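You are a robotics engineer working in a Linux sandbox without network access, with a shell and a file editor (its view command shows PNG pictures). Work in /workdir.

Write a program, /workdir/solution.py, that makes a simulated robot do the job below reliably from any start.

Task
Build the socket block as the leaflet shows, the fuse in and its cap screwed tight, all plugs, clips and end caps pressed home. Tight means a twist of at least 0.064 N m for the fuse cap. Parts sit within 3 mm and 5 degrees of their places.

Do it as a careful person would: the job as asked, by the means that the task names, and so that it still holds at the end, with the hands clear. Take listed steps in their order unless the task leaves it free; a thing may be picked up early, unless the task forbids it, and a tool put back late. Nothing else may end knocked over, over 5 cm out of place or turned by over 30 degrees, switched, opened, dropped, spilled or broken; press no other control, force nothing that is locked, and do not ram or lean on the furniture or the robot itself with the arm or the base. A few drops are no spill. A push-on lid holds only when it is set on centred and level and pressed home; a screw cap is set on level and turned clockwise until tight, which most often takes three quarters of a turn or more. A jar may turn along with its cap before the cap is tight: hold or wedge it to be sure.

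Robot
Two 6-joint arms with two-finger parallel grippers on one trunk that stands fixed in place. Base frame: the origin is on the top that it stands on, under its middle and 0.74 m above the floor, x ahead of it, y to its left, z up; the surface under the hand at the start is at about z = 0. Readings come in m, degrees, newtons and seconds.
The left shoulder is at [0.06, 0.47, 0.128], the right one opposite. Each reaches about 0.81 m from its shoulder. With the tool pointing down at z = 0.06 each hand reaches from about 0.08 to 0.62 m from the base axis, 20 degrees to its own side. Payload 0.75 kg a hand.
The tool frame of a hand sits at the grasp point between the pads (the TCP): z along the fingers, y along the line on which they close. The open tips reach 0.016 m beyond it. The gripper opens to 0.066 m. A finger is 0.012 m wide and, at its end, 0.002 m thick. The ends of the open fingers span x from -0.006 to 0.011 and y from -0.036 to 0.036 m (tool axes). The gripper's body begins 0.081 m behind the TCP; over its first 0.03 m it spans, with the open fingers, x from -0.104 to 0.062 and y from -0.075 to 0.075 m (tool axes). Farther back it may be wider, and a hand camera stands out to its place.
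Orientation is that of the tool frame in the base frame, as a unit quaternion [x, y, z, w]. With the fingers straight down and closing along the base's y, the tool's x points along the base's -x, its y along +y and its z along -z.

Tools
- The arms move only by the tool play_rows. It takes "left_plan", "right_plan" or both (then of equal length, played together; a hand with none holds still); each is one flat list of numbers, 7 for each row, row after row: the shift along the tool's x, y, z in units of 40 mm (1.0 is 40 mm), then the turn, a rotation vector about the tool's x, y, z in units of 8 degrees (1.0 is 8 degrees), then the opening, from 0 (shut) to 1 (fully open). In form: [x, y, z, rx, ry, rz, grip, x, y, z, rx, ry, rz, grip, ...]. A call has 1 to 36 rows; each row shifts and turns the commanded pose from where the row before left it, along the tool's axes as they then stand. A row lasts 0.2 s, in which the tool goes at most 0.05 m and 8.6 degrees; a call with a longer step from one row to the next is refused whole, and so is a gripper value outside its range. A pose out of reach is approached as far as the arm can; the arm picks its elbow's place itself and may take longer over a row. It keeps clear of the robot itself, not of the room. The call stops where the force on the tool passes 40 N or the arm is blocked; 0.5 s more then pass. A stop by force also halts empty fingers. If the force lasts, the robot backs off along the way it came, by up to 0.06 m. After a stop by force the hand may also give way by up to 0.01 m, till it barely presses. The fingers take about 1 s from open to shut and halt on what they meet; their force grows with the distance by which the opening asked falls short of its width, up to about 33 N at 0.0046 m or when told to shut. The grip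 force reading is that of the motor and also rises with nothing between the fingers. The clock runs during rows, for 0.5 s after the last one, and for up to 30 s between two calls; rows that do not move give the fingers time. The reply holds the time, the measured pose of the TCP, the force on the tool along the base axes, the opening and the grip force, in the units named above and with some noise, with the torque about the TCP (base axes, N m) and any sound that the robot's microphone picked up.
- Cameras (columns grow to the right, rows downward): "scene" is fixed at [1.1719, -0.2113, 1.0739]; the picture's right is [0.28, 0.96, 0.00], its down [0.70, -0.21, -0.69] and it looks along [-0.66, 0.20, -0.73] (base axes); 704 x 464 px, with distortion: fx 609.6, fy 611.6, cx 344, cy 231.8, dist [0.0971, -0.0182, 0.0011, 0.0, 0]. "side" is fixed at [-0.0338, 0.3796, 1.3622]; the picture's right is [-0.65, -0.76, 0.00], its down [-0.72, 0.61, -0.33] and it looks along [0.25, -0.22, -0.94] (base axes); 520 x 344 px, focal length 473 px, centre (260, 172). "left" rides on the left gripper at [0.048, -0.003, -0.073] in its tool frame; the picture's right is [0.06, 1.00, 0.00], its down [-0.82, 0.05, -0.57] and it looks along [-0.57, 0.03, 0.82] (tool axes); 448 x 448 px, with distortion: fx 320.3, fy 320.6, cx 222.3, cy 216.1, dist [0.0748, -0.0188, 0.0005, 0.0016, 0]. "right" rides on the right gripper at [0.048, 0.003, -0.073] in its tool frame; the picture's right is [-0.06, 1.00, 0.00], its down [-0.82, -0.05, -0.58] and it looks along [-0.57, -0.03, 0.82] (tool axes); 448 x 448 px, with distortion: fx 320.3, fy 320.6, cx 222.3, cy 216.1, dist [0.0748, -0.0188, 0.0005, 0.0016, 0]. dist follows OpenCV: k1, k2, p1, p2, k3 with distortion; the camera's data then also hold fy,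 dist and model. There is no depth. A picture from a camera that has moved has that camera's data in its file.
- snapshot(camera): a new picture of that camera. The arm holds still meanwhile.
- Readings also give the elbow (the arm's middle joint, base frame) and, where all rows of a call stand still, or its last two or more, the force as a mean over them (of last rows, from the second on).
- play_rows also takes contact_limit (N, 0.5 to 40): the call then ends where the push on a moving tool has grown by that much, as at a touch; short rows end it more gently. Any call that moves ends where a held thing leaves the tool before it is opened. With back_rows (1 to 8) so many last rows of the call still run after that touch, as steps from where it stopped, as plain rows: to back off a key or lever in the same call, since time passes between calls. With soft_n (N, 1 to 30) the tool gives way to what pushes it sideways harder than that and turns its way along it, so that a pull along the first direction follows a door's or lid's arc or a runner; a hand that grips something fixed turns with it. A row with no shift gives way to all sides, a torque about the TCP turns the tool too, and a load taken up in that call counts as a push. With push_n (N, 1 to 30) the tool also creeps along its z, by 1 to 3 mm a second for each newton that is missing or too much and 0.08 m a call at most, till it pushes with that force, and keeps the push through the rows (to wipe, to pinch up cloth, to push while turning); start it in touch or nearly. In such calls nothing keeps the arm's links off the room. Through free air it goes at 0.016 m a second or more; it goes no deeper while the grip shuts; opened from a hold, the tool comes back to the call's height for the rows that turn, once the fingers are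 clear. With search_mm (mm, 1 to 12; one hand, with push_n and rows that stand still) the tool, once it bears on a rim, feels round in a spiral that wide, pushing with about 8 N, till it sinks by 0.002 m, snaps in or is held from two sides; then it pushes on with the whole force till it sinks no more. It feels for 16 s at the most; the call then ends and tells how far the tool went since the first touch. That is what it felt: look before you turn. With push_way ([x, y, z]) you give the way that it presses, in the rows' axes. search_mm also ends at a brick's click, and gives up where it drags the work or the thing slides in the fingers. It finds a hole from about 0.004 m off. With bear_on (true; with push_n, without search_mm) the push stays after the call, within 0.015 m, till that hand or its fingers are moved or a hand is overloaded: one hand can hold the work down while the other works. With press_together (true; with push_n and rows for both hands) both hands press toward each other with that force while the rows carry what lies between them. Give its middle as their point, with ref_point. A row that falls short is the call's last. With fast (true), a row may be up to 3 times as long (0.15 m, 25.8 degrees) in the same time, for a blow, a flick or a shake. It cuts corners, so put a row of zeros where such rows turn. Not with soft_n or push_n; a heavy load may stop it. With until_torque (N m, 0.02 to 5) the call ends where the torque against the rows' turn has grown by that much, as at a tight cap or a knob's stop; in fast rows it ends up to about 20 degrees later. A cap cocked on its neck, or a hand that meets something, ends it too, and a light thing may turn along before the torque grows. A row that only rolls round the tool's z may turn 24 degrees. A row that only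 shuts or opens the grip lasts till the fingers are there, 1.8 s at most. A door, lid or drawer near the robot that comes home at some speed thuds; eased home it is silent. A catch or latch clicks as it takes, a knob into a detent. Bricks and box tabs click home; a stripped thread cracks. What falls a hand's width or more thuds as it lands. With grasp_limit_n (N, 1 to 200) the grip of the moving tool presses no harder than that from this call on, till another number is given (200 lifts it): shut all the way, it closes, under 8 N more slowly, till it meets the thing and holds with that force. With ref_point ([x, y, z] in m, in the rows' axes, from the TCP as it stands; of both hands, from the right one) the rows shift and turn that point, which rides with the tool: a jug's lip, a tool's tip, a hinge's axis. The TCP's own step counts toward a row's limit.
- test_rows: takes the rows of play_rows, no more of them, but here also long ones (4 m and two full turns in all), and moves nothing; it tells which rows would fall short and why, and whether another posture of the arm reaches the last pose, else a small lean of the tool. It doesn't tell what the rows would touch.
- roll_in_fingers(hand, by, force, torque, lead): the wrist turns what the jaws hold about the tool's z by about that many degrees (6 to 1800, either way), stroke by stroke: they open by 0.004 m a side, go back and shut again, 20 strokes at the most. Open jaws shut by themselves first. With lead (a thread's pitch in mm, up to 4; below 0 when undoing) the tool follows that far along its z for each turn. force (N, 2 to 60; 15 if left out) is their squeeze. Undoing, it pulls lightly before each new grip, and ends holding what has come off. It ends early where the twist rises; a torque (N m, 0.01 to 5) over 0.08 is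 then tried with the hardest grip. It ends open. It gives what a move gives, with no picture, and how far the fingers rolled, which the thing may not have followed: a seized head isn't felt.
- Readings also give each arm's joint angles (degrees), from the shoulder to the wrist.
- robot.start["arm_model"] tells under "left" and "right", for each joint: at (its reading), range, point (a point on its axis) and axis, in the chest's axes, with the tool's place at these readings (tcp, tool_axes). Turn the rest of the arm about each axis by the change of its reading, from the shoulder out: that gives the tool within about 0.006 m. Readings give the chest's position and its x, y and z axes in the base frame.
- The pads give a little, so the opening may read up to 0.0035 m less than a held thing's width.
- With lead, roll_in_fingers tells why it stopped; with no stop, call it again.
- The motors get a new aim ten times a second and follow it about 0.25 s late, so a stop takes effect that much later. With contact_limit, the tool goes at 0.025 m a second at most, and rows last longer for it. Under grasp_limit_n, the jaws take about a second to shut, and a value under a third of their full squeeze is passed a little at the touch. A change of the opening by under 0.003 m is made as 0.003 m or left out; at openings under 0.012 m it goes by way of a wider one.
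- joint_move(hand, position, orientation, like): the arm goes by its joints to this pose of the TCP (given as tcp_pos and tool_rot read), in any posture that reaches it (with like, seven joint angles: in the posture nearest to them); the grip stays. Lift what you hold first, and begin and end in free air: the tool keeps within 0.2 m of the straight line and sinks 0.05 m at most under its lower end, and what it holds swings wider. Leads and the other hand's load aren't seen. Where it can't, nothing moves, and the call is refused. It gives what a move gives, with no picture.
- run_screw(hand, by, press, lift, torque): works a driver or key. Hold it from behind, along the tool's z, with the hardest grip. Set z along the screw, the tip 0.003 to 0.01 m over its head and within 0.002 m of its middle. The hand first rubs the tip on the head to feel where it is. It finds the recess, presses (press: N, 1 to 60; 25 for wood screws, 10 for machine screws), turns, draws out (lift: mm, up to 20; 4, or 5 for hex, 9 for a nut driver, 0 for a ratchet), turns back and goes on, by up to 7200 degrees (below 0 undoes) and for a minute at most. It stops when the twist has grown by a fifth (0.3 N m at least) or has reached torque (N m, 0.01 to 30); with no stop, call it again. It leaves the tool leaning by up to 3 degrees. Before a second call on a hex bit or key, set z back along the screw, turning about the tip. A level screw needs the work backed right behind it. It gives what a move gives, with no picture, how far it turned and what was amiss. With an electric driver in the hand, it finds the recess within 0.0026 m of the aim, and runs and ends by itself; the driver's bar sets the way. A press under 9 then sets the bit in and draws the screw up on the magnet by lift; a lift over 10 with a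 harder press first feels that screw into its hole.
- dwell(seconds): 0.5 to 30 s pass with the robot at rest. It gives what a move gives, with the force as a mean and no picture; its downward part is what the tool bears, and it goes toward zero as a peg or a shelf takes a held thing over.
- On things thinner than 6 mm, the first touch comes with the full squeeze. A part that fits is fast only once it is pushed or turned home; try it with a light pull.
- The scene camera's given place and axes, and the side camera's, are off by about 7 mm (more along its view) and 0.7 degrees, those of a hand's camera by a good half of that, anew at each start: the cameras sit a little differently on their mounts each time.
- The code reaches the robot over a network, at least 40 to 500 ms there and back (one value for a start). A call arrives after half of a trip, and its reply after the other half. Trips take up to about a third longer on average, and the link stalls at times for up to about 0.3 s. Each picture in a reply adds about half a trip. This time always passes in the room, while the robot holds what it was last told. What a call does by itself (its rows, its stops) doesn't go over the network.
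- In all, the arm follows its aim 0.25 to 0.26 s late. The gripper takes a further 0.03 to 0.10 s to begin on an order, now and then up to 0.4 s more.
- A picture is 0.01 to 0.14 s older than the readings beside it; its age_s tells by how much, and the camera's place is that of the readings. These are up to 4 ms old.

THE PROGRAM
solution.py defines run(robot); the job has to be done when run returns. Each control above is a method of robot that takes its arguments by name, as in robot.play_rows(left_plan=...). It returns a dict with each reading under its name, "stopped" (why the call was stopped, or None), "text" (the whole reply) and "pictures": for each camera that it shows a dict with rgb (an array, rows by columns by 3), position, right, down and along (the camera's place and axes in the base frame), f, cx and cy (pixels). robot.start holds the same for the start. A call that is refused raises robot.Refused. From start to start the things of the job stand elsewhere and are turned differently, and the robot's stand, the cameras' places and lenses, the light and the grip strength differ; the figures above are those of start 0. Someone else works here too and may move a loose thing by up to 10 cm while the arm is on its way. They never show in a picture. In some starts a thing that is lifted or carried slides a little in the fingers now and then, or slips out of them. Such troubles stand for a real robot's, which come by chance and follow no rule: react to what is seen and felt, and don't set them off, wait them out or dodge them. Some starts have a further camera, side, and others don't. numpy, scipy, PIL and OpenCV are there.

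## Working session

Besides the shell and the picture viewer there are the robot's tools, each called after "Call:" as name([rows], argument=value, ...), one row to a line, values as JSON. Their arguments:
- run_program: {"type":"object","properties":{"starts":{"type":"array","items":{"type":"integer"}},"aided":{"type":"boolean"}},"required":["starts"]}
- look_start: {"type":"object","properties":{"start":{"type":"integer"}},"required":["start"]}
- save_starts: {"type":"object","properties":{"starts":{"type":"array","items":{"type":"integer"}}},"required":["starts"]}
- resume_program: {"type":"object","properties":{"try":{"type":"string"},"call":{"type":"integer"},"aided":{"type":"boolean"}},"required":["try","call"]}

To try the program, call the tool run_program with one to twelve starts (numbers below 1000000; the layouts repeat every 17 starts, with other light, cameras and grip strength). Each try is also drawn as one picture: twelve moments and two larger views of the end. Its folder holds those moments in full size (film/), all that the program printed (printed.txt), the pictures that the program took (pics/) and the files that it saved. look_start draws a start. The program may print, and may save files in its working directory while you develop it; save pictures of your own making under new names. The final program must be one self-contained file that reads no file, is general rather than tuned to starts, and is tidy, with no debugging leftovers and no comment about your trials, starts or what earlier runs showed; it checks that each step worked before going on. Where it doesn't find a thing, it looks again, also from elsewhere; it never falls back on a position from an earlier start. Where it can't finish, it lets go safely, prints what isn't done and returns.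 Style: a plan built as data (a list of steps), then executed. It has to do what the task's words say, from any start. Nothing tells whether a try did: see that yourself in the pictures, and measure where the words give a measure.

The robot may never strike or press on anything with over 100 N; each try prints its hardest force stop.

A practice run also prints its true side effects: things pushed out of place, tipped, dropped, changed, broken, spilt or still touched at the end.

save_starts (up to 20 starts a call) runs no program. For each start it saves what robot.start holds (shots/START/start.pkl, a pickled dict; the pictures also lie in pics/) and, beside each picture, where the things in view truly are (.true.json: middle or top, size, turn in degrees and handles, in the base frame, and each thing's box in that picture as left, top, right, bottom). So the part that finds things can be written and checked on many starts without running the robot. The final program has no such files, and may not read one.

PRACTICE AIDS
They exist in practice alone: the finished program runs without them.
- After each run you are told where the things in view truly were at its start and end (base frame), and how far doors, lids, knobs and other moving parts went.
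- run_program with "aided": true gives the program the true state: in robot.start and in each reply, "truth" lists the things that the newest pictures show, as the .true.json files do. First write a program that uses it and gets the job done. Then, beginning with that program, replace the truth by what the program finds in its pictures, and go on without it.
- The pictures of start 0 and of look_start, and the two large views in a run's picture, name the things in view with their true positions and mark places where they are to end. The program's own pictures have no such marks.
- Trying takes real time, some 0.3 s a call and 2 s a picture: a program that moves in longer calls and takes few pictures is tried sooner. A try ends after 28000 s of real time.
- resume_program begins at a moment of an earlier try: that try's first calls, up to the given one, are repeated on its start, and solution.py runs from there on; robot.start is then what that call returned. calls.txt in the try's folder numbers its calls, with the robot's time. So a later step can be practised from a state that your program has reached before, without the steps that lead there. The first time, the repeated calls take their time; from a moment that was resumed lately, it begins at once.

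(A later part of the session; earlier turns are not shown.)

```bash
cd /workdir; grep -v found runs/018_start3/log.txt | cut -c1-190 | awk 'NR<=45 || /TROUBLE|RESULT|FAILED|plan|Error/'; echo; grep -v found runs/018_start7/log.txt | cut -c1-190 | head -60
```

```text
[47] saved s_
[47] === step 0 end cap t 80.5 18:32:19
[51] confirm end cap [-0.31  0.11 -0.03 -0.   -0.   -0.22] <fill 0.81 edges 0.83/175 q 2.48 lead 68>
[51] plan end cap 10.3 [('pick', 'left', 0), ('put', 'left', 0), ('pick', 'right', 0), ('pass', 'right', 37), ('fit', 'left', 0)]
[53] before grasp end cap [ 0.25 -0.1   0.29 -0.08  0.04 -0.17] <fill 0.83 edges 0.85/121 q 2.53 lead 0> <cam 0.79/559 ok 1.0>
[59] at grasp end cap [-0.67 -0.66  0.33 -0.18 -0.12  0.29] sweep 4.199999999999999 width 65.9
[60] closed 56.8 of 57.6 [-0.56 -0.56 -0.25 -0.08 -0.06  0.29]
[62] inspect 1 end cap [-2.04  0.08 -0.54  0.03 -0.97 -0.15] share 0.82 of 150 [-69, -89, 0, -34, -85, -22, -71, -2, -2, -33] width 56.8 <cam 0.69/437 ok 0.4>
[62] plan end cap 7.0 [('put', 'left', 1), ('pick', 'right', 1), ('pass', 'right', 37), ('fit', 'left', 0)]
[64] inspect 1 end cap [-0.   -0.06  0.17  0.1   1.63 -0.17] share 0.91 of 150 [0, -63, -69, -3, -94, -61, -41, -3, -50, -41] width 56.8 <cam 0.81/326 ok 1.2>
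[71] lowered end cap [-0.16 -0.02  0.66 -0.23  0.03 -0.14]
[78] confirm end cap [ 0.07 -0.17  0.05 -0.    0.    0.19] <fill 0.78 edges 0.85/159 q 2.47 lead 46>
[78] plan end cap 5.7 [('pick', 'right', 0), ('pass', 'right', 37), ('fit', 'left', 0)]
[80] before grasp end cap [-0.01 -0.01  0.14 -0.2   0.36 -0.1 ] <fill 0.84 edges 0.85/127 q 2.54 lead 0> <cam 0.76/406 ok 0.7>
[83] at grasp end cap [ 0.49  0.27  0.34  0.05 -0.2  -0.01] sweep 4.199999999999999 width 65.9
[84] closed 56.8 of 57.6 [ 0.4  -0.02  1.76  0.17 -0.09 -0.02]
[86] inspect 1 end cap [ 0.09  0.06 -0.07 -0.09  0.33  0.14] share 0.86 of 157 [0, -63, -73, -3, -87, -62, -41, -3, -41, -40] width 56.8 <cam 0.98/231 ok 0.8>
[86] plan end cap 4.0 [('pass', 'right', 37), ('fit', 'left', 0)]
[88] inspect 1 end cap [ 0.17 -0.25  0.13 -0.25 -2.23 -0.04] share 0.73 of 155 [0, -46, -26, -2, -74, -68, -9, -24, -45, -20] width 56.8 <cam 0.91/98 ok 0.4>
[90] hand over end cap [-0.85 -1.03 -0.55 -0.24 -0.05 -0.11] share 0.93 of 62 <cam 0.91/210 ok 0.8> [0.93, 0.43, 0.93, 0.49, 0.88]
[96] at grasp end cap [ 0.31 -0.47 -0.14 -0.08 -0.17  0.21] sweep 4.5 width 27.0
[97] closed 17.0 of 18.0 [ 0.35  0.24 -1.49  0.21  0.13  0.1 ]
[101] inspect 1 end cap [-1.93 -0.07 -1.44 -0.05 -1.87 -0.33] share 0.81 of 63 [-7, -7, -1, -7, -13, -1, -7, -2, -9, 0] width 17.0 <cam 0.91/346 ok 1.4>
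[101] plan end cap 0.0 [('fit', 'left', 2)]
[105] inspect 2 end cap [-0.2   0.06  0.08 -0.11  1.09 -0.02] share 0.78 of 106 [0, 0, 0, -3, -27, -1, -8, -2, -2, -7] width 17.0 <cam 0.80/229 ok 0.5> <cam 0.76/326 ok 0.4>
[109]   hover [0. 0.] [-0.44 -0.01  2.07 -0.09 -0.03 -0.13]
[110]   feel 0 [-0.24 -0.11 -0.06  0.25  0.19  0.1 ] [-1.3, 0.0, 2.8] 
[111]   feel 2 [-0.59 -0.34 -0.17  0.01  0.43 -0.02] [2.2, -3.3, 2.3] 
[112]   feel 4 [-0.2   0.15 -1.71 -0.1   0.2  -0.02] [4.0, -5.0, 2.7] 
[113]   feel 7 [-1.07  0.77 -5.12  0.37  0.31  0.21] [0.7, -1.0, 5.8] 
[114]   push 9 [ -0.22 160.61  47.97] [4.3, -3.5, 14.4] snap
[115] pressed end cap True [-1.02  0.6   2.3   0.49  0.31  0.21]
[117] inspect 2 end cap [-0.18 -0.24  0.2   0.11 -0.28  0.  ] share 0.77 of 104 [0, -8, 0, -4, -14, -4, -21, -4, -2, -4] width 16.8 <cam 0.56/233 ok 1.4> <cam 0.67/272 ok 0.4>
[117] seen [-0.71  0.61  1.89  0.32 -0.01  0.19]
[124] measure end cap [-0.22 -0.08 -0.95 -0.23  0.25 -0.22] <fill 0.65 edges 0.92/107 q 2.48 lead 0> at [ -0.93 160.53  34.84] 90.0
[124] RESULT end cap True [-0.93  0.53  0.94  0.08  0.24 -0.03]
[124] saved s0
[124] === step 1 switch module t 233.5 18:33:33
[130] confirm switch module [ 0.46 -0.8   0.09 -0.02 -0.01 -0.1 ] <fill 0.24 edges 0.85/296 q 1.95 lead 100>
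[130] plan switch module 3.6 [('pick', 'right', 15), ('fit', 'right', 15)]
[133] before grasp switch module [-0.12  0.19  0.1  -0.53  0.12 -0.08] <fill 0.25 edges 0.79/190 q 1.82 lead 0> <cam 0.89/182 ok 0.8>
[141] at grasp switch module [-0.55  0.57 -0.92  0.02  0.25 -0.06] sweep 7.0 width 55.8
[142] closed 41.4 of 41.6 [-0.35  0.25 -0.81  0.09  0.15 -0.07]
[144] inspect 1 switch module [ 1.17 -0.13  0.49  0.22 -0.23  0.05] share 0.82 of 218 [-25, 0, -94, -3, -74, -106, -19, -96, -87, -85] width 41.4 <cam 0.90/67 ok 0.5>
[144] plan switch module 2.1 [('fit', 'right', 15)]
[200] RESULT switch module [ 0.78  1.36 -0.27 -0.26 -0.2   0.04]
[205] plan white outlet 4.2 [('pick', 'left', 0), ('put', 'left', 0), ('pick', 'right', 0), ('fit', 'right', 0)]
[215] plan white outlet 4.2 [('put', 'left', 1), ('pick', 'right', 0), ('fit', 'right', 0)]
[232] plan white outlet 2.5 [('pick', 'right', 14), ('fit', 'right', 0)]
[246] TROUBLE the right hand did not get the white outlet
[251] plan white outlet 4.6 [('pick', 'right', 12), ('put', 'right', 0), ('pick', 'right', 0), ('fit', 'right', 0)]
[265] TROUBLE the right hand did not get the white outlet
[271] plan white outlet 5.0 [('pick', 'right', 3), ('put', 'right', 15), ('pick', 'right', 0), ('fit', 'right', 0)]
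[285] TROUBLE the right hand did not get the white outlet
[291] plan white outlet 5.1 [('pick', 'left', 3), ('put', 'left', 15), ('pick', 'right', 0), ('fit', 'right', 0)]
[304] TROUBLE the left hand did not get the white outlet
[305] FAILED white outlet

[47] saved s_
[47] === step 0 end cap t 89.4 18:32:19
[51] confirm end cap [-0.22  0.12 -0.44  0.01 -0.32 -0.01] <fill 0.46 edges 0.95/110 q 2.37 lead 13>
[51] plan end cap 0.0 [('pick', 'left', 0), ('fit', 'left', 0)]
[53] before grasp end cap [ 0.03 -0.01 -0.33 -0.03  0.01 -0.27] <fill 0.69 edges 0.89/68 q 2.47 lead 0> <cam 0.91/270 ok 0.7>
[56] at grasp end cap [ 0.61  0.32  0.58 -0.05  0.03 -0.12] sweep 7.0 width 32.0
[57] closed 17.0 of 18.0 [ 0.23 -0.38  0.79 -0.16  0.03 -0.01]
[59] inspect 1 end cap [-0.57  0.03  1.93  0.08  1.29 -0.23] share 0.91 of 61 [-2, -2, -8, -4, -8, -13, 0, -4, 0, -12] width 17.0 <cam 0.84/193 ok 0.8>
[59] plan end cap 0.0 [('fit', 'left', 1)]
[63] inspect 2 end cap [ 0.19 -0.   -1.06 -0.03  0.21  0.06] share 0.75 of 108 [0, -16, -1, -2, -19, -1, -8, -2, -8, -4] width 17.0 <cam 0.72/231 ok 0.7> <cam 0.80/361 ok 0.7>
[70]   hover [0. 0.] [ 2.58 -1.25  7.44 -0.73 -0.6   0.24]
[71]   feel 0 [ 2.19 -1.12  7.21 -0.72 -0.71  0.13] [11.5, -5.5, 31.1] 
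[72]   feel 2 [ 1.69 -1.13  6.94 -0.73 -0.6   0.02] [11.0, -4.7, 31.3] 
[73]   feel 4 [ 1.18 -1.06  6.67 -0.73 -0.48  0.02] [8.4, -4.0, 33.1] 
[74]   feel 7 [ 0.78 -0.95  6.47 -0.73 -0.48  0.02] [8.9, -4.0, 34.1] 
[81]   hover [-0.2  0.2] [-0.25 -0.37  4.92 -0.38 -0.25 -0.09]
[82]   feel 0 [-0.53 -0.27  4.11 -0.5  -0.25 -0.08] [4.6, -3.7, 31.2] 
[83]   feel 2 [-0.22 -0.34  3.99 -0.49 -0.37 -0.07] [0.1, 1.9, 28.3] 
[84]   feel 4 [-0.22 -0.38  4.02 -0.61 -0.26  0.04] [2.6, -1.1, 29.4] 
[85]   feel 7 [-0.21 -0.38  3.92 -0.61 -0.26  0.04] [3.6, -0.5, 30.8] 
[92]   hover [0.  0.4] [-0.36  0.31 -0.11  0.08  0.09  0.05]
[93]   feel 0 [-0.41  1.25 -3.65  0.1  -0.04 -0.02] [0.9, -1.8, 4.3] 
[94]   push 9 [  0.2  161.32  47.21] [2.3, -1.7, 13.4] 
[95]   push 12 [ -0.18 161.32  43.52] [6.7, -5.9, 17.6] 
[96]   push 15 [  0.87 161.02  42.27] [6.6, -3.9, 24.3] snap
[97] pressed end cap True [-1.21  1.05 -6.45 -0.39  1.08  0.94]
[99] inspect 2 end cap [ 0.06 -0.16 -5.31  0.06  0.75  0.68] share 0.76 of 106 [-14, -25, -20, -12, -21, -2, -21, 0, -13, -18] width 17.0 <cam 0.70/207 ok 1.1> <cam 0.74/226 ok 1.1>
[99] seen [-1.24  0.8  -1.23 -0.45  1.82  0.23]
[106] measure end cap [ 0.16  0.05  1.85  0.75 -1.97 -0.09] <fill 0.41 edges 0.94/108 q 2.29 lead 0> at [ -1.07 160.84  34.52] 90.1
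[106] RESULT end cap True [-1.07  0.84  0.62  0.29 -0.15  0.13]
[106] saved s0
[106] === step 1 switch module t 202.5 18:33:21
[111] confirm switch module [ 0.18 -0.1   0.06  0.    0.02  0.01] <fill 0.42 edges 0.82/303 q 2.06 lead 141>
[111] plan switch module 1.6 [('pick', 'right', 0), ('fit', 'right', 0)]
[113] before grasp switch module [ 0.14 -0.3   0.51 -0.47 -0.37 -0.18] <fill 0.37 edges 0.75/229 q 1.88 lead 0> <cam 0.82/512 ok 1.0>
[117] at grasp switch module [ 1.15 -0.47  0.06 -0.12 -0.12  0.02] sweep 7.0 width 56.0
[118] closed 41.6 of 41.6 [ 2.16 -0.18 -2.42 -0.01 -0.16  0.  ]
[120] inspect 1 switch module [-0.14  0.05 -1.7   0.03 -0.42  0.09] share 0.66 of 297 [0, -70, -8, 0, -90, -67, -41, -2, -65, -63] width 41.6 <cam 0.82/392 ok 1.7>
[120] plan switch module 1.2 [('fit', 'right', 0)]
[122] inspect 1 switch module [-0.22  0.02  0.03  0.01 -0.11  0.07] share 0.69 of 296 [0, -58, -9, -4, -95, -70, -36, -5, -77, -80] width 41.6 <cam 0.80/271 ok 1.3>
[131] lowered switch module [ 0.4   0.61  0.01  0.1  -0.23  0.21]
[132]   slide to -180 0 [-1.09  0.43  0.97  0.34 -0.12 -0.28] [-5.6, -8.2, 0.4]
[133]   slide to -164 0 [-1.08  2.02  1.02  0.34 -0.2  -0.08] [-7.8, -9.9, 0.1]
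[134]   slide to -139.9 0.0 [-0.93  1.88  1.02  0.5  -0.1   0.14] [-7.2, -10.3, 1.6]
[135]   slide to -115.8 0.0 [-1.07  1.63  1.34  0.67  0.    0.2 ] [-7.4, -11.5, 2.1]
[136]   slide to -92.0 0.0 [-1.    2.76  1.13  0.67  0.11  0.12] [-5.1, -10.4, -1.2]
[137]   slide to -67.0 0.0 [-1.16  1.95  0.89  0.5   0.06  0.22] [-6.8, -11.9, -0.1]
[138]   slide to -42.8 0.0 [-1.19  2.29  0.95  0.41 -0.08  0.33] [-7.9, -12.9, -2.1]
[139]   slide to -18.4 0.0 [-1.29  2.74  1.33  0.24  0.03 -0.01] [-7.6, -14.1, -2.7]
[140]   slide to 6.4 0.0 [-1.05  1.86  1.34  0.39 -0.06  0.05] [-8.5, -16.6, -3.7]
[141]   slide to 30.4 0.0 [-1.49  2.8   1.53  0.31  0.1   0.27] [-10.2, -19.7, -2.0]
[142]   slide to 55.3 0.0 [-1.34  3.36  1.43  0.52 -0.09  0.01] [-9.6, -23.8, -3.4]
[144] TROUBLE the right arm cannot reach that far
[150] confirm switch module [ 0.56  0.54 -3.1  -0.64  0.14 -0.5 ] <fill 0.43 edges 0.78/310 q 1.99 lead 88>
[150] plan switch module 2.5 [('pick', 'right', 15), ('fit', 'right', 15)]
[153] before grasp switch module [ 0.13  0.24 -0.33  0.06  0.09  0.15] <fill 0.66 edges 0.80/213 q 2.26 lead 0> <cam 0.84/467 ok 1.1>
[157] at grasp switch module [-0.25  0.34  1.06  0.18  0.09 -0.14] sweep 7.0 width 56.6
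[158] closed 41.6 of 41.6 [ 0.17 -0.65  1.17  0.18  0.26 -0.2 ]
[160] inspect 1 switch module [ -0.84  -0.02  -0.81   0.25 -12.49   0.17] share 0.46 of 300 [-4, -25, -28, -3, -5, -36, -23, -27, -41, 0] width 41.6 <cam 0.53/311 ok 0.6>
[160] plan switch module 1.2 [('fit', 'right', 2)]
```

```bash
cd /workdir && ls && wc -l src/*
```

```text
old
pics
runs
shots
solution.py
src
start0
tmp
   177 src/a_geom.py
   155 src/b_shape.py
   203 src/c_models.py
   236 src/d_view.py
   108 src/e_calib.py
   165 src/f_arm.py
   296 src/g_find.py
   191 src/h_cell.py
   220 src/i_grasp.py
   269 src/j_hands.py
   244 src/k_job.py
  2264 total
```

```bash
cd /workdir && cat src/a_geom.py src/b_shape.py src/c_models.py
```

```text
"""Builds the socket block of the leaflet with two soft arms and their hand cameras.

Lengths are in millimetres and angles in degrees unless a name says otherwise. Poses are 4x4 matrices.
The world frame is tied to the wooden board: its origin lies on the table under the middle of the rail, its y
runs along the rail to the left.
"""
import collections
import copy
import functools
import itertools

import cv2
import numpy as np
from scipy.spatial import ConvexHull
from scipy.spatial.transform import Rotation

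HANDS = ("left", "right")
EX, EY, EZ = np.eye(3)


# ---------------------------------------------------------------- poses

def rot(axis, degrees):
    return rotv(unit(np.asarray(axis, float)) * degrees)


def rotv(vector):
    """Rotation matrix of a rotation vector in degrees."""
    return cv2.Rodrigues(np.radians(np.asarray(vector, float)))[0]


def logv(R):
    return np.degrees(Rotation.from_matrix(R[:3, :3]).as_rotvec())


def unit(v):
    return v / (np.linalg.norm(v, axis=-1, keepdims=True) + 1e-12)


def norm(v):
    return float(np.linalg.norm(v))


def pose(R=None, p=(0, 0, 0)):
    T = np.eye(4)
    if R is not None:
        T[:3, :3] = R[:3, :3]
    T[:3, 3] = p
    return T


def shift(x=0.0, y=0.0, z=0.0):
    return pose(None, (x, y, z))


def turn(axis, degrees):
    return pose(rot(axis, degrees))


def inv(T):
    return np.linalg.inv(T)


def apply(T, points):
    """The points carried by a pose, or by each of a stack of poses."""
    offset = T[:3, 3] if T.ndim == 2 else T[..., None, :3, 3]
    return np.asarray(points, float) @ np.swapaxes(T[..., :3, :3], -1, -2) + offset


def moved(T, step):
    """T shifted by step[:3] and turned about its own origin by step[3:], both in the outer frame's axes."""
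    R = rotv(step[3:]) @ T[:3, :3] if len(step) > 3 else T
    return pose(R, T[:3, 3] + step[:3])


def gap(A, B):
    """The step that moves B onto A."""
    return np.r_[A[:3, 3] - B[:3, 3], logv(A[:3, :3] @ B[:3, :3].T)]


def axes(z, y):
    """The rotation with this z axis whose y axis is nearest to y."""
    z = unit(np.asarray(z, float))
    x = unit(np.cross(y, z))
    return np.c_[x, np.cross(z, x), z]


def wrap(degrees, period=360.0):
    return (degrees + period / 2) % period - period / 2


def heading(v):
    return float(np.degrees(np.arctan2(v[1], v[0])))


def angle_between(a, b):
    return float(np.degrees(np.arccos(np.clip(unit(a) @ unit(b), -1, 1))))


DOWN = axes(-EZ, EY)


def spins(axis, degrees):
    """Rotation matrices about one coordinate axis, for an array of angles."""
    c, s = np.cos(np.radians(degrees)), np.sin(np.radians(degrees))
    i, j = (axis + 1) % 3, (axis + 2) % 3
    R = np.zeros(np.shape(degrees) + (3, 3))
    R[..., axis, axis] = 1
    R[..., i, i], R[..., i, j], R[..., j, i], R[..., j, j] = c, -s, s, c
    return R


def between(A, B, share):
    return moved(A, share * gap(B, A))


class Chain:
    """Kinematics of one arm: waist, shoulder, elbow, forearm roll, wrist pitch and wrist roll.

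    Poses are in the base frame; all methods take stacks of poses or of joint angles as well.
    """
    AXES = (2, 1, 1, 0, 1, 0)
    TOOL = np.array([[0, 0, 1], [0, 1, 0], [-1, 0, 0]], float)

    def __init__(self, model, chest):
        used = [0, 1, 3, 4, 5, 6]
        points = apply(chest, 1000 * np.array(model["point"], float)[used])
        tool = chest @ pose(np.array(model["tool_axes"], float).T, 1000 * np.array(model["tcp"], float))
        self.shoulder = points[1]
        self.links = (0, norm(points[2] - points[1]), norm(points[4] - points[2]), 0, 0, norm(tool[:3, 3] - points[4]))
        rest = self.inverse(tool)
        signs = np.sign((self.forward(rest)[2] * (np.array(model["axis"], float)[used] @ chest[:3, :3].T)).sum(1))
        travel = (np.array(model["range"], float) - np.array(model["at"], float)[:, None])[used]
        self.limits = np.sort(rest[:, None] + signs[:, None] * travel, axis=1)

    def forward(self, q):
        """The tool's pose, and the joints' points and axes."""
        R, p = np.eye(3), np.broadcast_to(self.shoulder, q.shape[:-1] + (3,))
        points, directions = [], []
        for j, (axis, length) in enumerate(zip(self.AXES, self.links)):
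            R = R @ spins(axis, q[..., j])
            points.append(p)
            directions.append(R[..., axis])
            p = p + length * R[..., 0]
        T = np.zeros(q.shape[:-1] + (4, 4))
        T[..., :3, :3], T[..., :3, 3], T[..., 3, 3] = R @ self.TOOL, p, 1
        return T, np.stack(points, -2), np.stack(directions, -2)

    def inverse(self, T):
        """Joint angles with the elbow up; NaN where the pose is out of reach."""
        upper, fore = self.links[1:3]
        w = T[..., :3, 3] - self.links[5] * T[..., :3, 2] - self.shoulder
        d = np.linalg.norm(w, axis=-1)
        cosine = (d * d - upper * upper - fore * fore) / (2 * upper * fore)
        bend = np.arccos(np.where(np.abs(cosine) < 1, cosine, np.nan))
        lift = np.arcsin(w[..., 2] / d) + np.arctan2(fore * np.sin(bend), upper + fore * np.cos(bend))
        waist, lift, bend = np.degrees([np.arctan2(w[..., 1], w[..., 0]), lift, bend])
        R = np.swapaxes(spins(2, waist) @ spins(1, bend - lift), -1, -2) @ T[..., :3, :3] @ self.TOOL.T
        wrist = np.degrees([np.arctan2(R[..., 1, 0], -R[..., 2, 0]), np.arccos(np.clip(R[..., 0, 0], -1, 1)),
                            np.arctan2(R[..., 0, 1], R[..., 0, 2])])
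        return np.stack([waist, -lift, bend, *wrist], -1)

    def jacobian(self, q):
        """The tool's step per degree of each joint."""
        T, points, directions = self.forward(q)
        return np.r_[np.radians(np.cross(directions, T[:3, 3] - points)).T, directions.T]

    def loads(self, q):
        """The torque of the arm's own weight on each joint, roughly, in N m."""
        T, points, directions = self.forward(q)
        masses = ((2, 0.8, (points[..., 1, :] + points[..., 2, :]) / 2), (3, 0.7, (points[..., 2, :] + points[..., 4, :]) / 2),
                  (5, 0.9, T[..., :3, 3] - 130 * T[..., :3, 2]))
        out = np.zeros(q.shape)
        for joints, mass, centre in masses:
            lever = (centre[..., None, :] - points[..., :joints, :]) / 1000
            out[..., :joints] += mass * 9.81 * (np.cross(lever, -EZ) * directions[..., :joints, :]).sum(-1)
        return out


# ---------------------------------------------------------------- shapes

def corners(lo, hi):
    return np.array(list(itertools.product(*zip(lo, hi))), float)


class Solid:
    """A convex body with eight corners, listed like those of a box."""

    def __init__(self, points, planes=None):
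        self.points = np.asarray(points, float)
        self.planes = np.unique(ConvexHull(self.points).equations.round(5), axis=0) if planes is None else planes
        self.lo, self.hi = self.points.min(0), self.points.max(0)

    def at(self, T):
        return Solid(apply(T, self.points), self.planes @ inv(T))

    def skin(self, spacing):
        """Points all over its surface."""
        cube = self.points.reshape(2, 2, 2, 3)
        counts = [2 + int(np.linalg.norm(np.diff(cube, axis=k), axis=-1).max() / spacing) for k in range(3)]
        grid = np.array(list(itertools.product(*(np.linspace(0, 1, n) for n in counts))))
        grid = grid[((grid == 0) | (grid == 1)).any(1)]
        u, v, w = (np.c_[1 - g, g] for g in grid.T)
        return np.einsum("ni,nj,nk,ijkd->nd", u, v, w, cube)


def clearance(points, solids, cap=25.0, table=True):
    """How far each point is from the table and from the solids, up to cap."""
    flat = points.reshape(-1, 3)
    order = np.argsort(flat[:, 2])
    flat = flat[order]
    x, y, z = flat.T.copy()
    best = np.minimum(z, cap) if table else np.full(len(z), float(cap))
    lo, hi = flat.min(0) - cap, flat.max(0) + cap
    for s in solids:
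        if (s.lo < hi).all() and (s.hi > lo).all():
            a, b = np.searchsorted(z, (s.lo[2] - cap, s.hi[2] + cap))
            near = a + np.flatnonzero((x[a:b] > s.lo[0] - cap) & (x[a:b] < s.hi[0] + cap)
                                      & (y[a:b] > s.lo[1] - cap) & (y[a:b] < s.hi[1] + cap))
            best[near] = np.minimum(best[near], (s.planes[:, :3] @ flat[near].T + s.planes[:, 3:]).max(0))
    out = np.empty(len(best))
    out[order] = best
    return out.reshape(points.shape[:-1])


class Shape:
    """Points along the edges of a rigid thing, and the blocks that make it opaque, in its own frame."""

    def __init__(self, spacing=2.0):
        self.spacing = spacing
        self.rows = []
        self.blocks = []
        self.solids = []

    def count(self, length):
        return max(1, int(round(length / self.spacing)))

    def edge(self, a, b, n1, n2=None, radius=0.0, weight=1.0):
        """A straight edge between faces with normals n1 and n2; with a radius, the core of a rounded edge."""
        a, b = np.asarray(a, float), np.asarray(b, float)
        n = self.count(norm(b - a))
        rest = np.r_[unit(b - a), n1, n1 if n2 is None else n2, radius, weight, norm(b - a) / n]
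        for f in (np.arange(n) + 0.5) / n:
            self.rows.append(np.r_[a + f * (b - a), rest])
        return self

    def block(self, lo, hi, inset=0.3):
        self.solids.append(Solid(corners(lo, hi)))
        self.blocks.append((np.asarray(lo, float) + inset, np.asarray(hi, float) - inset))
        return self

    def box(self, lo, hi, radius=0.0, weight=1.0, foot=1.0):
        """A box; foot weighs the edges of its lowest face."""
        self.block(lo, hi, 0.3 + 0.43 * radius)
        ends = np.array([np.add(lo, radius), np.subtract(hi, radius)], float)
        for k, i, j in ((0, 1, 2), (1, 0, 2), (2, 0, 1)):
            for si, sj in itertools.product((0, 1), repeat=2):
                a, b = ends.copy()
                a[i] = b[i] = ends[si, i]
                a[j] = b[j] = ends[sj, j]
                w = weight * (foot if j == 2 and sj == 0 else 1.0)
                if w > 0:
                    self.edge(a, b, np.eye(3)[i] * (2 * si - 1), np.eye(3)[j] * (2 * sj - 1), radius, w)
        return self

    def rect(self, x0, x1, y0, y1, z, weight=1.0):
        corners = [(x0, y0, z), (x1, y0, z), (x1, y1, z), (x0, y1, z)]
        for a, b in zip(corners, corners[1:] + corners[:1]):
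            self.edge(a, b, EZ, weight=weight)
        return self

    def circle(self, x, y, z, radius, face=EZ, rim=False, weight=1.0):
        n = max(12, self.count(2 * np.pi * radius))
        for a in np.arange(n) * 2 * np.pi / n:
            out = np.array([np.cos(a), np.sin(a), 0])
            self.rows.append(np.r_[(x, y, z) + radius * out, np.cross(EZ, out), face, out if rim else face,
                                   0, weight, 2 * np.pi * radius / n])
        return self

    def rod(self, x, y, z0, z1, radius, weight=1.0, ends=(1.0, 1.0)):
        """A cylinder along z; ends weighs its two rims."""
        self.block((x - radius, y - radius, z0), (x + radius, y + radius, z1), np.array([0.32 * radius, 0.32 * radius, 0.2]))
        for side in (-1, 1):
            self.edge((x, y, z0), (x, y, z1), np.zeros(3), radius=side * radius, weight=weight)
        for z, face, w in ((z0, -EZ, ends[0]), (z1, EZ, ends[1])):
            if w > 0:
                self.circle(x, y, z, radius, face, True, weight * w)
        return self

    def done(self):
        rows = np.array(self.rows)
        self.p, self.t, self.n1, self.n2 = (rows[:, 3 * i:3 * i + 3] for i in range(4))
        self.radius, self.weight, self.length = rows[:, 12:].T
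        self.lo = np.array([b[0] for b in self.blocks]).reshape(-1, 3)
        self.hi = np.array([b[1] for b in self.blocks]).reshape(-1, 3)
        self.reach = float(np.linalg.norm(self.p, axis=1).max() + np.abs(self.radius).max())
        return self

    def facing(self, eye):
        """The edge points as seen from eye (own frame): places, weights (0 where turned away), outward normals."""
        v = unit(eye - self.p)
        f1, f2 = (self.n1 * v).sum(1), (self.n2 * v).sum(1)
        side = unit(np.cross(self.t, v))
        mid = self.n1 + self.n2
        is_rod = ~mid.any(1)
        side *= np.where(is_rod, np.sign(self.radius), np.sign((side * mid).sum(1)))[:, None]
        outline = is_rod | (f1 * f2 < 0)
        out = np.where(outline[:, None], side, mid * 0.7071)
        weight = self.weight * (is_rod | (np.maximum(f1, f2) > 0.06))
        weight = weight * np.where((self.radius != 0) & ~outline, 0.15, 1.0)
        return self.p + np.abs(self.radius)[:, None] * out, weight, side * outline[:, None]

    def entry(self, points, eye):
        """For rays from the eye to points (own frame): the share of the way at which each meets a block."""
        d = points - eye
        d = 1 / np.where(np.abs(d) < 1e-9, 1e-9, d)[:, None, :]
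        t0, t1 = (self.lo - eye) * d, (self.hi - eye) * d
        near, far = np.minimum(t0, t1).max(2), np.maximum(t0, t1).min(2)
        return np.where((near < far) & (far > 0), near, np.inf).min(1, initial=np.inf)


def hidden(points, eye, bodies):
    """Which points are behind one of the bodies, given as (shape, pose)."""
    out = np.zeros(len(points), bool)
    rays = unit(points - eye)
    for shape, T in bodies:
        to_body = T[:3, 3] - eye
        near = ~out & (to_body @ to_body - (rays @ to_body) ** 2 < shape.reach ** 2)
        if near.any() and shape.solids:
            back = inv(T)
            out[near] = shape.entry(apply(back, points[near]), apply(back, eye)) < 1
    return out


# ---------------------------------------------------------------- the kit

FLOOR = 18.0
BOARD_TOP = 10.0


def make_board():
    board = Shape(2.5).box((-109.7, -419.5, 0), (209.4, 419.5, BOARD_TOP), weight=0.6, foot=0)
    board.box((-31.9, -234.9, BOARD_TOP), (31.9, -170.2, FLOOR), foot=0)
    board.box((-31.9, 170, BOARD_TOP), (31.9, 181.9, 16.1), foot=0)
    for x, y in itertools.product((-40.1, 60.9), (-142.9, 107.1)):
        board.box((x, y, BOARD_TOP), (x + 10, y + 35.8, 16.1), foot=0)
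    holders = (((-65, -5), -375, 13.9, 13.9, 20.2, 4.3, 4.3), ((60,), -375, 11.9, 11.9, 26.2, 3.9, 3.9),
               ((-75, -20, 35, 90), -300, 16.9, 12.9, 26.2, 6.9, 4.6), ((-55, 40), 265, 25.9, 14, 20.2, 15.8, 4.8),
               ((-60, 25, 110), 355, 23, 23, 33.2, 9.5, 9.5))
    for xs, y, half_x, half_y, top, hole_x, hole_y in holders:
        for x in xs:
            board.box((x - half_x, y - half_y, BOARD_TOP), (x + half_x, y + half_y, top), foot=0)
            board.rect(x - hole_x, x + hole_x, y - hole_y, y + hole_y, top)
    return board.done()


def make_rail():
    rail = Shape(2.5).box((-28.8, -168.9, BOARD_TOP), (28.8, 168.9, FLOOR), foot=0)
    rail.box((28.8, -150.4, BOARD_TOP), (60.1, 150.4, FLOOR + 0.2), foot=0)
    for side in (-1, 1):
        lip, wall = sorted((21.4 * side, 28.8 * side)), sorted((25.8 * side, 28.8 * side))
        rail.rect(*lip, -150.4, 150.4, 31.5).block((lip[0], -150.4, 28.5), (lip[1], 150.4, 31.5))
        rail.block((wall[0], -150.4, BOARD_TOP), (wall[1], 150.4, 31.5))
        rail.rect(-15.5, 15.5, 160 * side - 4.4, 160 * side + 4.4, FLOOR)
        rail.circle(47, 75 * side, FLOOR + 0.2, 3.9)
    return rail.done()


BOARD, RAIL = make_board(), make_rail()
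TABLE = Solid(corners((-368, -658, -1), (420, 566, 0)))


@functools.lru_cache(maxsize=None)
def make_gripper(width, sweep=0.0):
    """The fingers, the body, the camera and the wrist in the tool's frame; the fingers may open by sweep a side."""
    solids = []
    for side in (-1, 1):
        for z0, z1 in ((16, -14), (-14, -81)):
            solids.append(Solid([(x0 + (x1 - x0) * f, side * (width / 2 + (y0 + (y1 - y0) * f)), z)
                                 for x0, x1 in ((-2.5, -38), (8.3, 27.5)) for y0, y1 in ((0, 0), (2.2 + sweep, 42 + sweep))
                                 for z in (z0, z1) for f in [(16 - z) / 97]]))
    return solids + [Solid(corners(*box)) for box in (((-104, -75, -135), (62, 75, -81)), ((34, -22, -90), (66, 22, -64)),
                                                      ((-50, -50, -235), (50, 50, -135)))]


class Hand:
    """A gripper as a body that hides what lies behind it."""
    reach = 260.0

    def __init__(self, width):
        self.solids = make_gripper(round(width))

    def entry(self, points, eye):
        best = np.full(len(points), np.inf)
        for solid in self.solids:
            slope = (points - eye) @ solid.planes[:, :3].T
            t = -(solid.planes @ np.r_[eye, 1]) / np.where(np.abs(slope) < 1e-9, 1e-9, slope)
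            near, far = np.where(slope < 0, t, 0).max(1), np.where(slope < 0, np.inf, t).min(1)
            best = np.where(near < far, np.minimum(best, near), best)
        return best


def make_surroundings():
    """The leaflet on its stand and the basket, in the board's frame."""
    leaflet = [(x, y, z) for xs in ((220, 366), (420, 420)) for y in (-212, 212) for x, z in zip(xs, (0, 280))]
    basket = [(x, y, z) for x in (8, 400) for ys in ((-760, -760), (-473, -468)) for y, z in zip(ys, (0, 102))]
    return [Solid(leaflet), Solid(basket)]


def make_robot_feet():
    """The arms' plates and columns and the camera pole, in the base frame."""
    solids = [Solid(corners((-45, -55, 0), (80, 55, 45))), Solid(corners((-35, -40, 0), (65, 40, 700)))]
    for y in (-470, 470):
        for radius, top in ((121, 22), (70, 175)):
            rim = [(60 + radius * np.cos(a), y + radius * np.sin(a)) for a in np.radians(np.arange(30, 360, 60))]
            solids.append(Solid([(*p, z) for p in rim for z in (0, top)]))
    return solids


CUBE_TURNS = [R for R in (np.eye(3)[list(order)] * signs for order in itertools.permutations(range(3))
                          for signs in itertools.product((1, -1), repeat=3)) if np.linalg.det(R) > 0]
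HALF_TURN = rot(EZ, 180)


class Kind:
    """A sort of part. Its frame lies in the middle of its body, with z up as it stands in the finished block.

    half: half sizes of the body. same: turns that change nothing. tip: the length of what goes into its seat.
    mark: bright and dark points on its top or bottom. jaws: the axes along which it can be pinched.
    """

    def __init__(self, colour, half, shape, same=(), tip=0.0, is_round=False, stands=False, mark=None, jaws=(0, 1)):
        self.colour, self.half, self.shape, self.tip, self.is_round = colour, np.array(half, float), shape.done(), tip, is_round
        self.same, self.stands, self.mark, self.jaws = [np.eye(3), *same], stands, mark, (0,) if is_round else jaws
        self.skin = np.concatenate([solid.skin(5) for solid in self.shape.solids])
        self.hull = (Shape().rod(0, 0, -half[2], half[2], half[0]) if is_round else Shape().box(-self.half, self.half, 1.5)).done()
        self.lookalikes = []
        for R in CUBE_TURNS:
            if np.abs(np.abs(R) @ self.half - self.half).max() < 5 and not any(self.agree(R, S) for S in self.lookalikes):
                self.lookalikes.append(R)

    def span(self, axis):
        """The middle and the width of what the fingers hold when they close along an axis."""
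        tip = self.tip * (axis == 2)
        return -EZ * tip / 2, 2 * self.half[axis] + tip

    def agree(self, A, B, tolerance=40):
        """Whether two orientations are the same to this part."""
        if self.is_round:
            return any(angle_between(A[:3, :3] @ S[:, 2], B[:3, 2]) < tolerance for S in self.same)
        return any(norm(logv(A[:3, :3] @ S @ B[:3, :3].T)) < tolerance for S in self.same)


def lopsided(points):
    """The mark of a part that is brighter at these points than opposite them."""
    return np.array([points, points @ HALF_TURN])


def module(colour, dress):
    shape = Shape().box((-24.7, -20.8, -10), (24.7, 20.8, 20), foot=0).box((-24.5, -24.8, -20), (24.5, 24.8, -10), foot=0.5)
    label = np.array([(x, y, 20) for x in range(-14, 15, 2) for y in (-17.5, -16)], float)
    return Kind(colour, (24.7, 20.8, 20), dress(shape), stands=True, mark=lopsided(label * (1, -1, 1) if colour == "white" else label))


def outlet_top(shape):
    return shape.rect(-7.9, -0.4, -7.6, -5, 20).rect(-7.9, -0.4, 5, 7.6, 20).circle(7.85, 0, 20, 2.9)


def switch_top(shape):
    return shape.box((-20.8, -10.9, 20), (-8.1, 10.9, 23.6)).rod(10.2, 0, 20, 25.2, 6.6).circle(10.2, 0, 25.2, 3.35)


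def charger_top(shape):
    return shape.rect(-14.8, -9.2, -6.8, 6.8, 20).rect(9.2, 14.8, -6.8, 6.8, 20)


def data_top(shape):
    return shape.rect(-16.3, -7.7, -6.5, 6.5, 20).rect(9.6, 14.2, -8, 8, 20)


def body(half, radius, spacing=2.0):
    return Shape(spacing).box(np.negative(half), half, radius)


def plug(colour, half, radius, dial=0.0, mark=None):
    shape, foot = body(half, radius), -half[2]
    for x in (-6.35, 6.35):
        shape.box((x - 0.75, 0.8, foot - 15.8), (x + 0.75, 6.9, foot), weight=0.5)
    shape.rod(0, -7.6, foot - 19.5, foot, 2.2, 0.7, (1, 0))
    if dial:
        shape.rod(0, 0, half[2], half[2] + 3.7, dial)
    return Kind(colour, half, shape, tip=19.5, mark=mark)


def tongued(colour, half, radius, tongue):
    """A body with a box under it that goes into a slot."""
    x, y, length = tongue
    shape = body(half, radius).box((-x, -y, -half[2] - length), (x, y, -half[2]))
    return Kind(colour, half, shape, [HALF_TURN], length, jaws=(0, 1, 2))


def clip():
    shape = body((9, 11, 9.7), 0, 1.5).rod(0, 0, -17.2, -9.7, 2.9, 1, (1, 0))
    for x in (-9, 9):
        hole = [(x, -7.4, -6.1), (x, 7.4, -6.1), (x, 7.4, 6.1), (x, -7.4, 6.1)]
        for a, b in zip(hole, hole[1:] + hole[:1]):
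            shape.edge(a, b, np.sign(x) * EX)
    return Kind("orange", (9, 11, 9.7), shape, [HALF_TURN], 7.5, jaws=(0, 1, 2))


def fuse_cap():
    shape = Shape(1.5).rod(0, 0, -9.2, 9.2, 10.45).circle(0, 0, -9.2, 7.4, -EZ)
    mouth = np.array([[rot(EZ, a) @ (radius, 0, -9.2) for a in range(0, 360, 45)] for radius in (9, 3)])
    return Kind("black", (10.45, 10.45, 9.2), shape, tip=10.0, is_round=True, mark=mouth)


KINDS = {
    "switch module": module("black", switch_top),
    "white outlet": module("white", outlet_top),
    "grey outlet": module("grey", outlet_top),
    "red outlet": module("red", outlet_top),
    "charger module": module("blue", charger_top),
    "data module": module("green", data_top),
    "end cap": tongued("black", (9, 28.8, 15.9), 2.6, (3.5, 14.9, 6.9)),
    "outlet tester": plug("yellow", (17.9, 16.1, 21), 3.4, mark=lopsided(np.array([(10, -1.5, 21), (10, 1.5, 21)]))),
    "plug timer": plug("cream", (21.1, 19.8, 17.1), 4.7, 13.7),
    "phone charger": plug("black", (15.9, 14.8, 18.8), 2.9),
    "white stick": tongued("white", (12.7, 5.2, 22.7), 1, (7, 1.8, 9)),
    "purple stick": tongued("purple", (8.8, 4.4, 20), 2, (6, 2.2, 9)),
    "pink stick": tongued("pink", (11.6, 4.6, 16.8), 1, (6, 2.2, 9)),
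    "teal stick": tongued("teal", (10.5, 7.5, 18.6), 1, (5.9, 3.9, 11.3)),
    "clip": clip(),
    "fuse cap": fuse_cap(),
    "fuse": Kind("metal", (3, 3, 16), Shape(1.5).rod(0, 0, -16, 16, 3), [rot(EX, 180)], 19.7, is_round=True),
}
```

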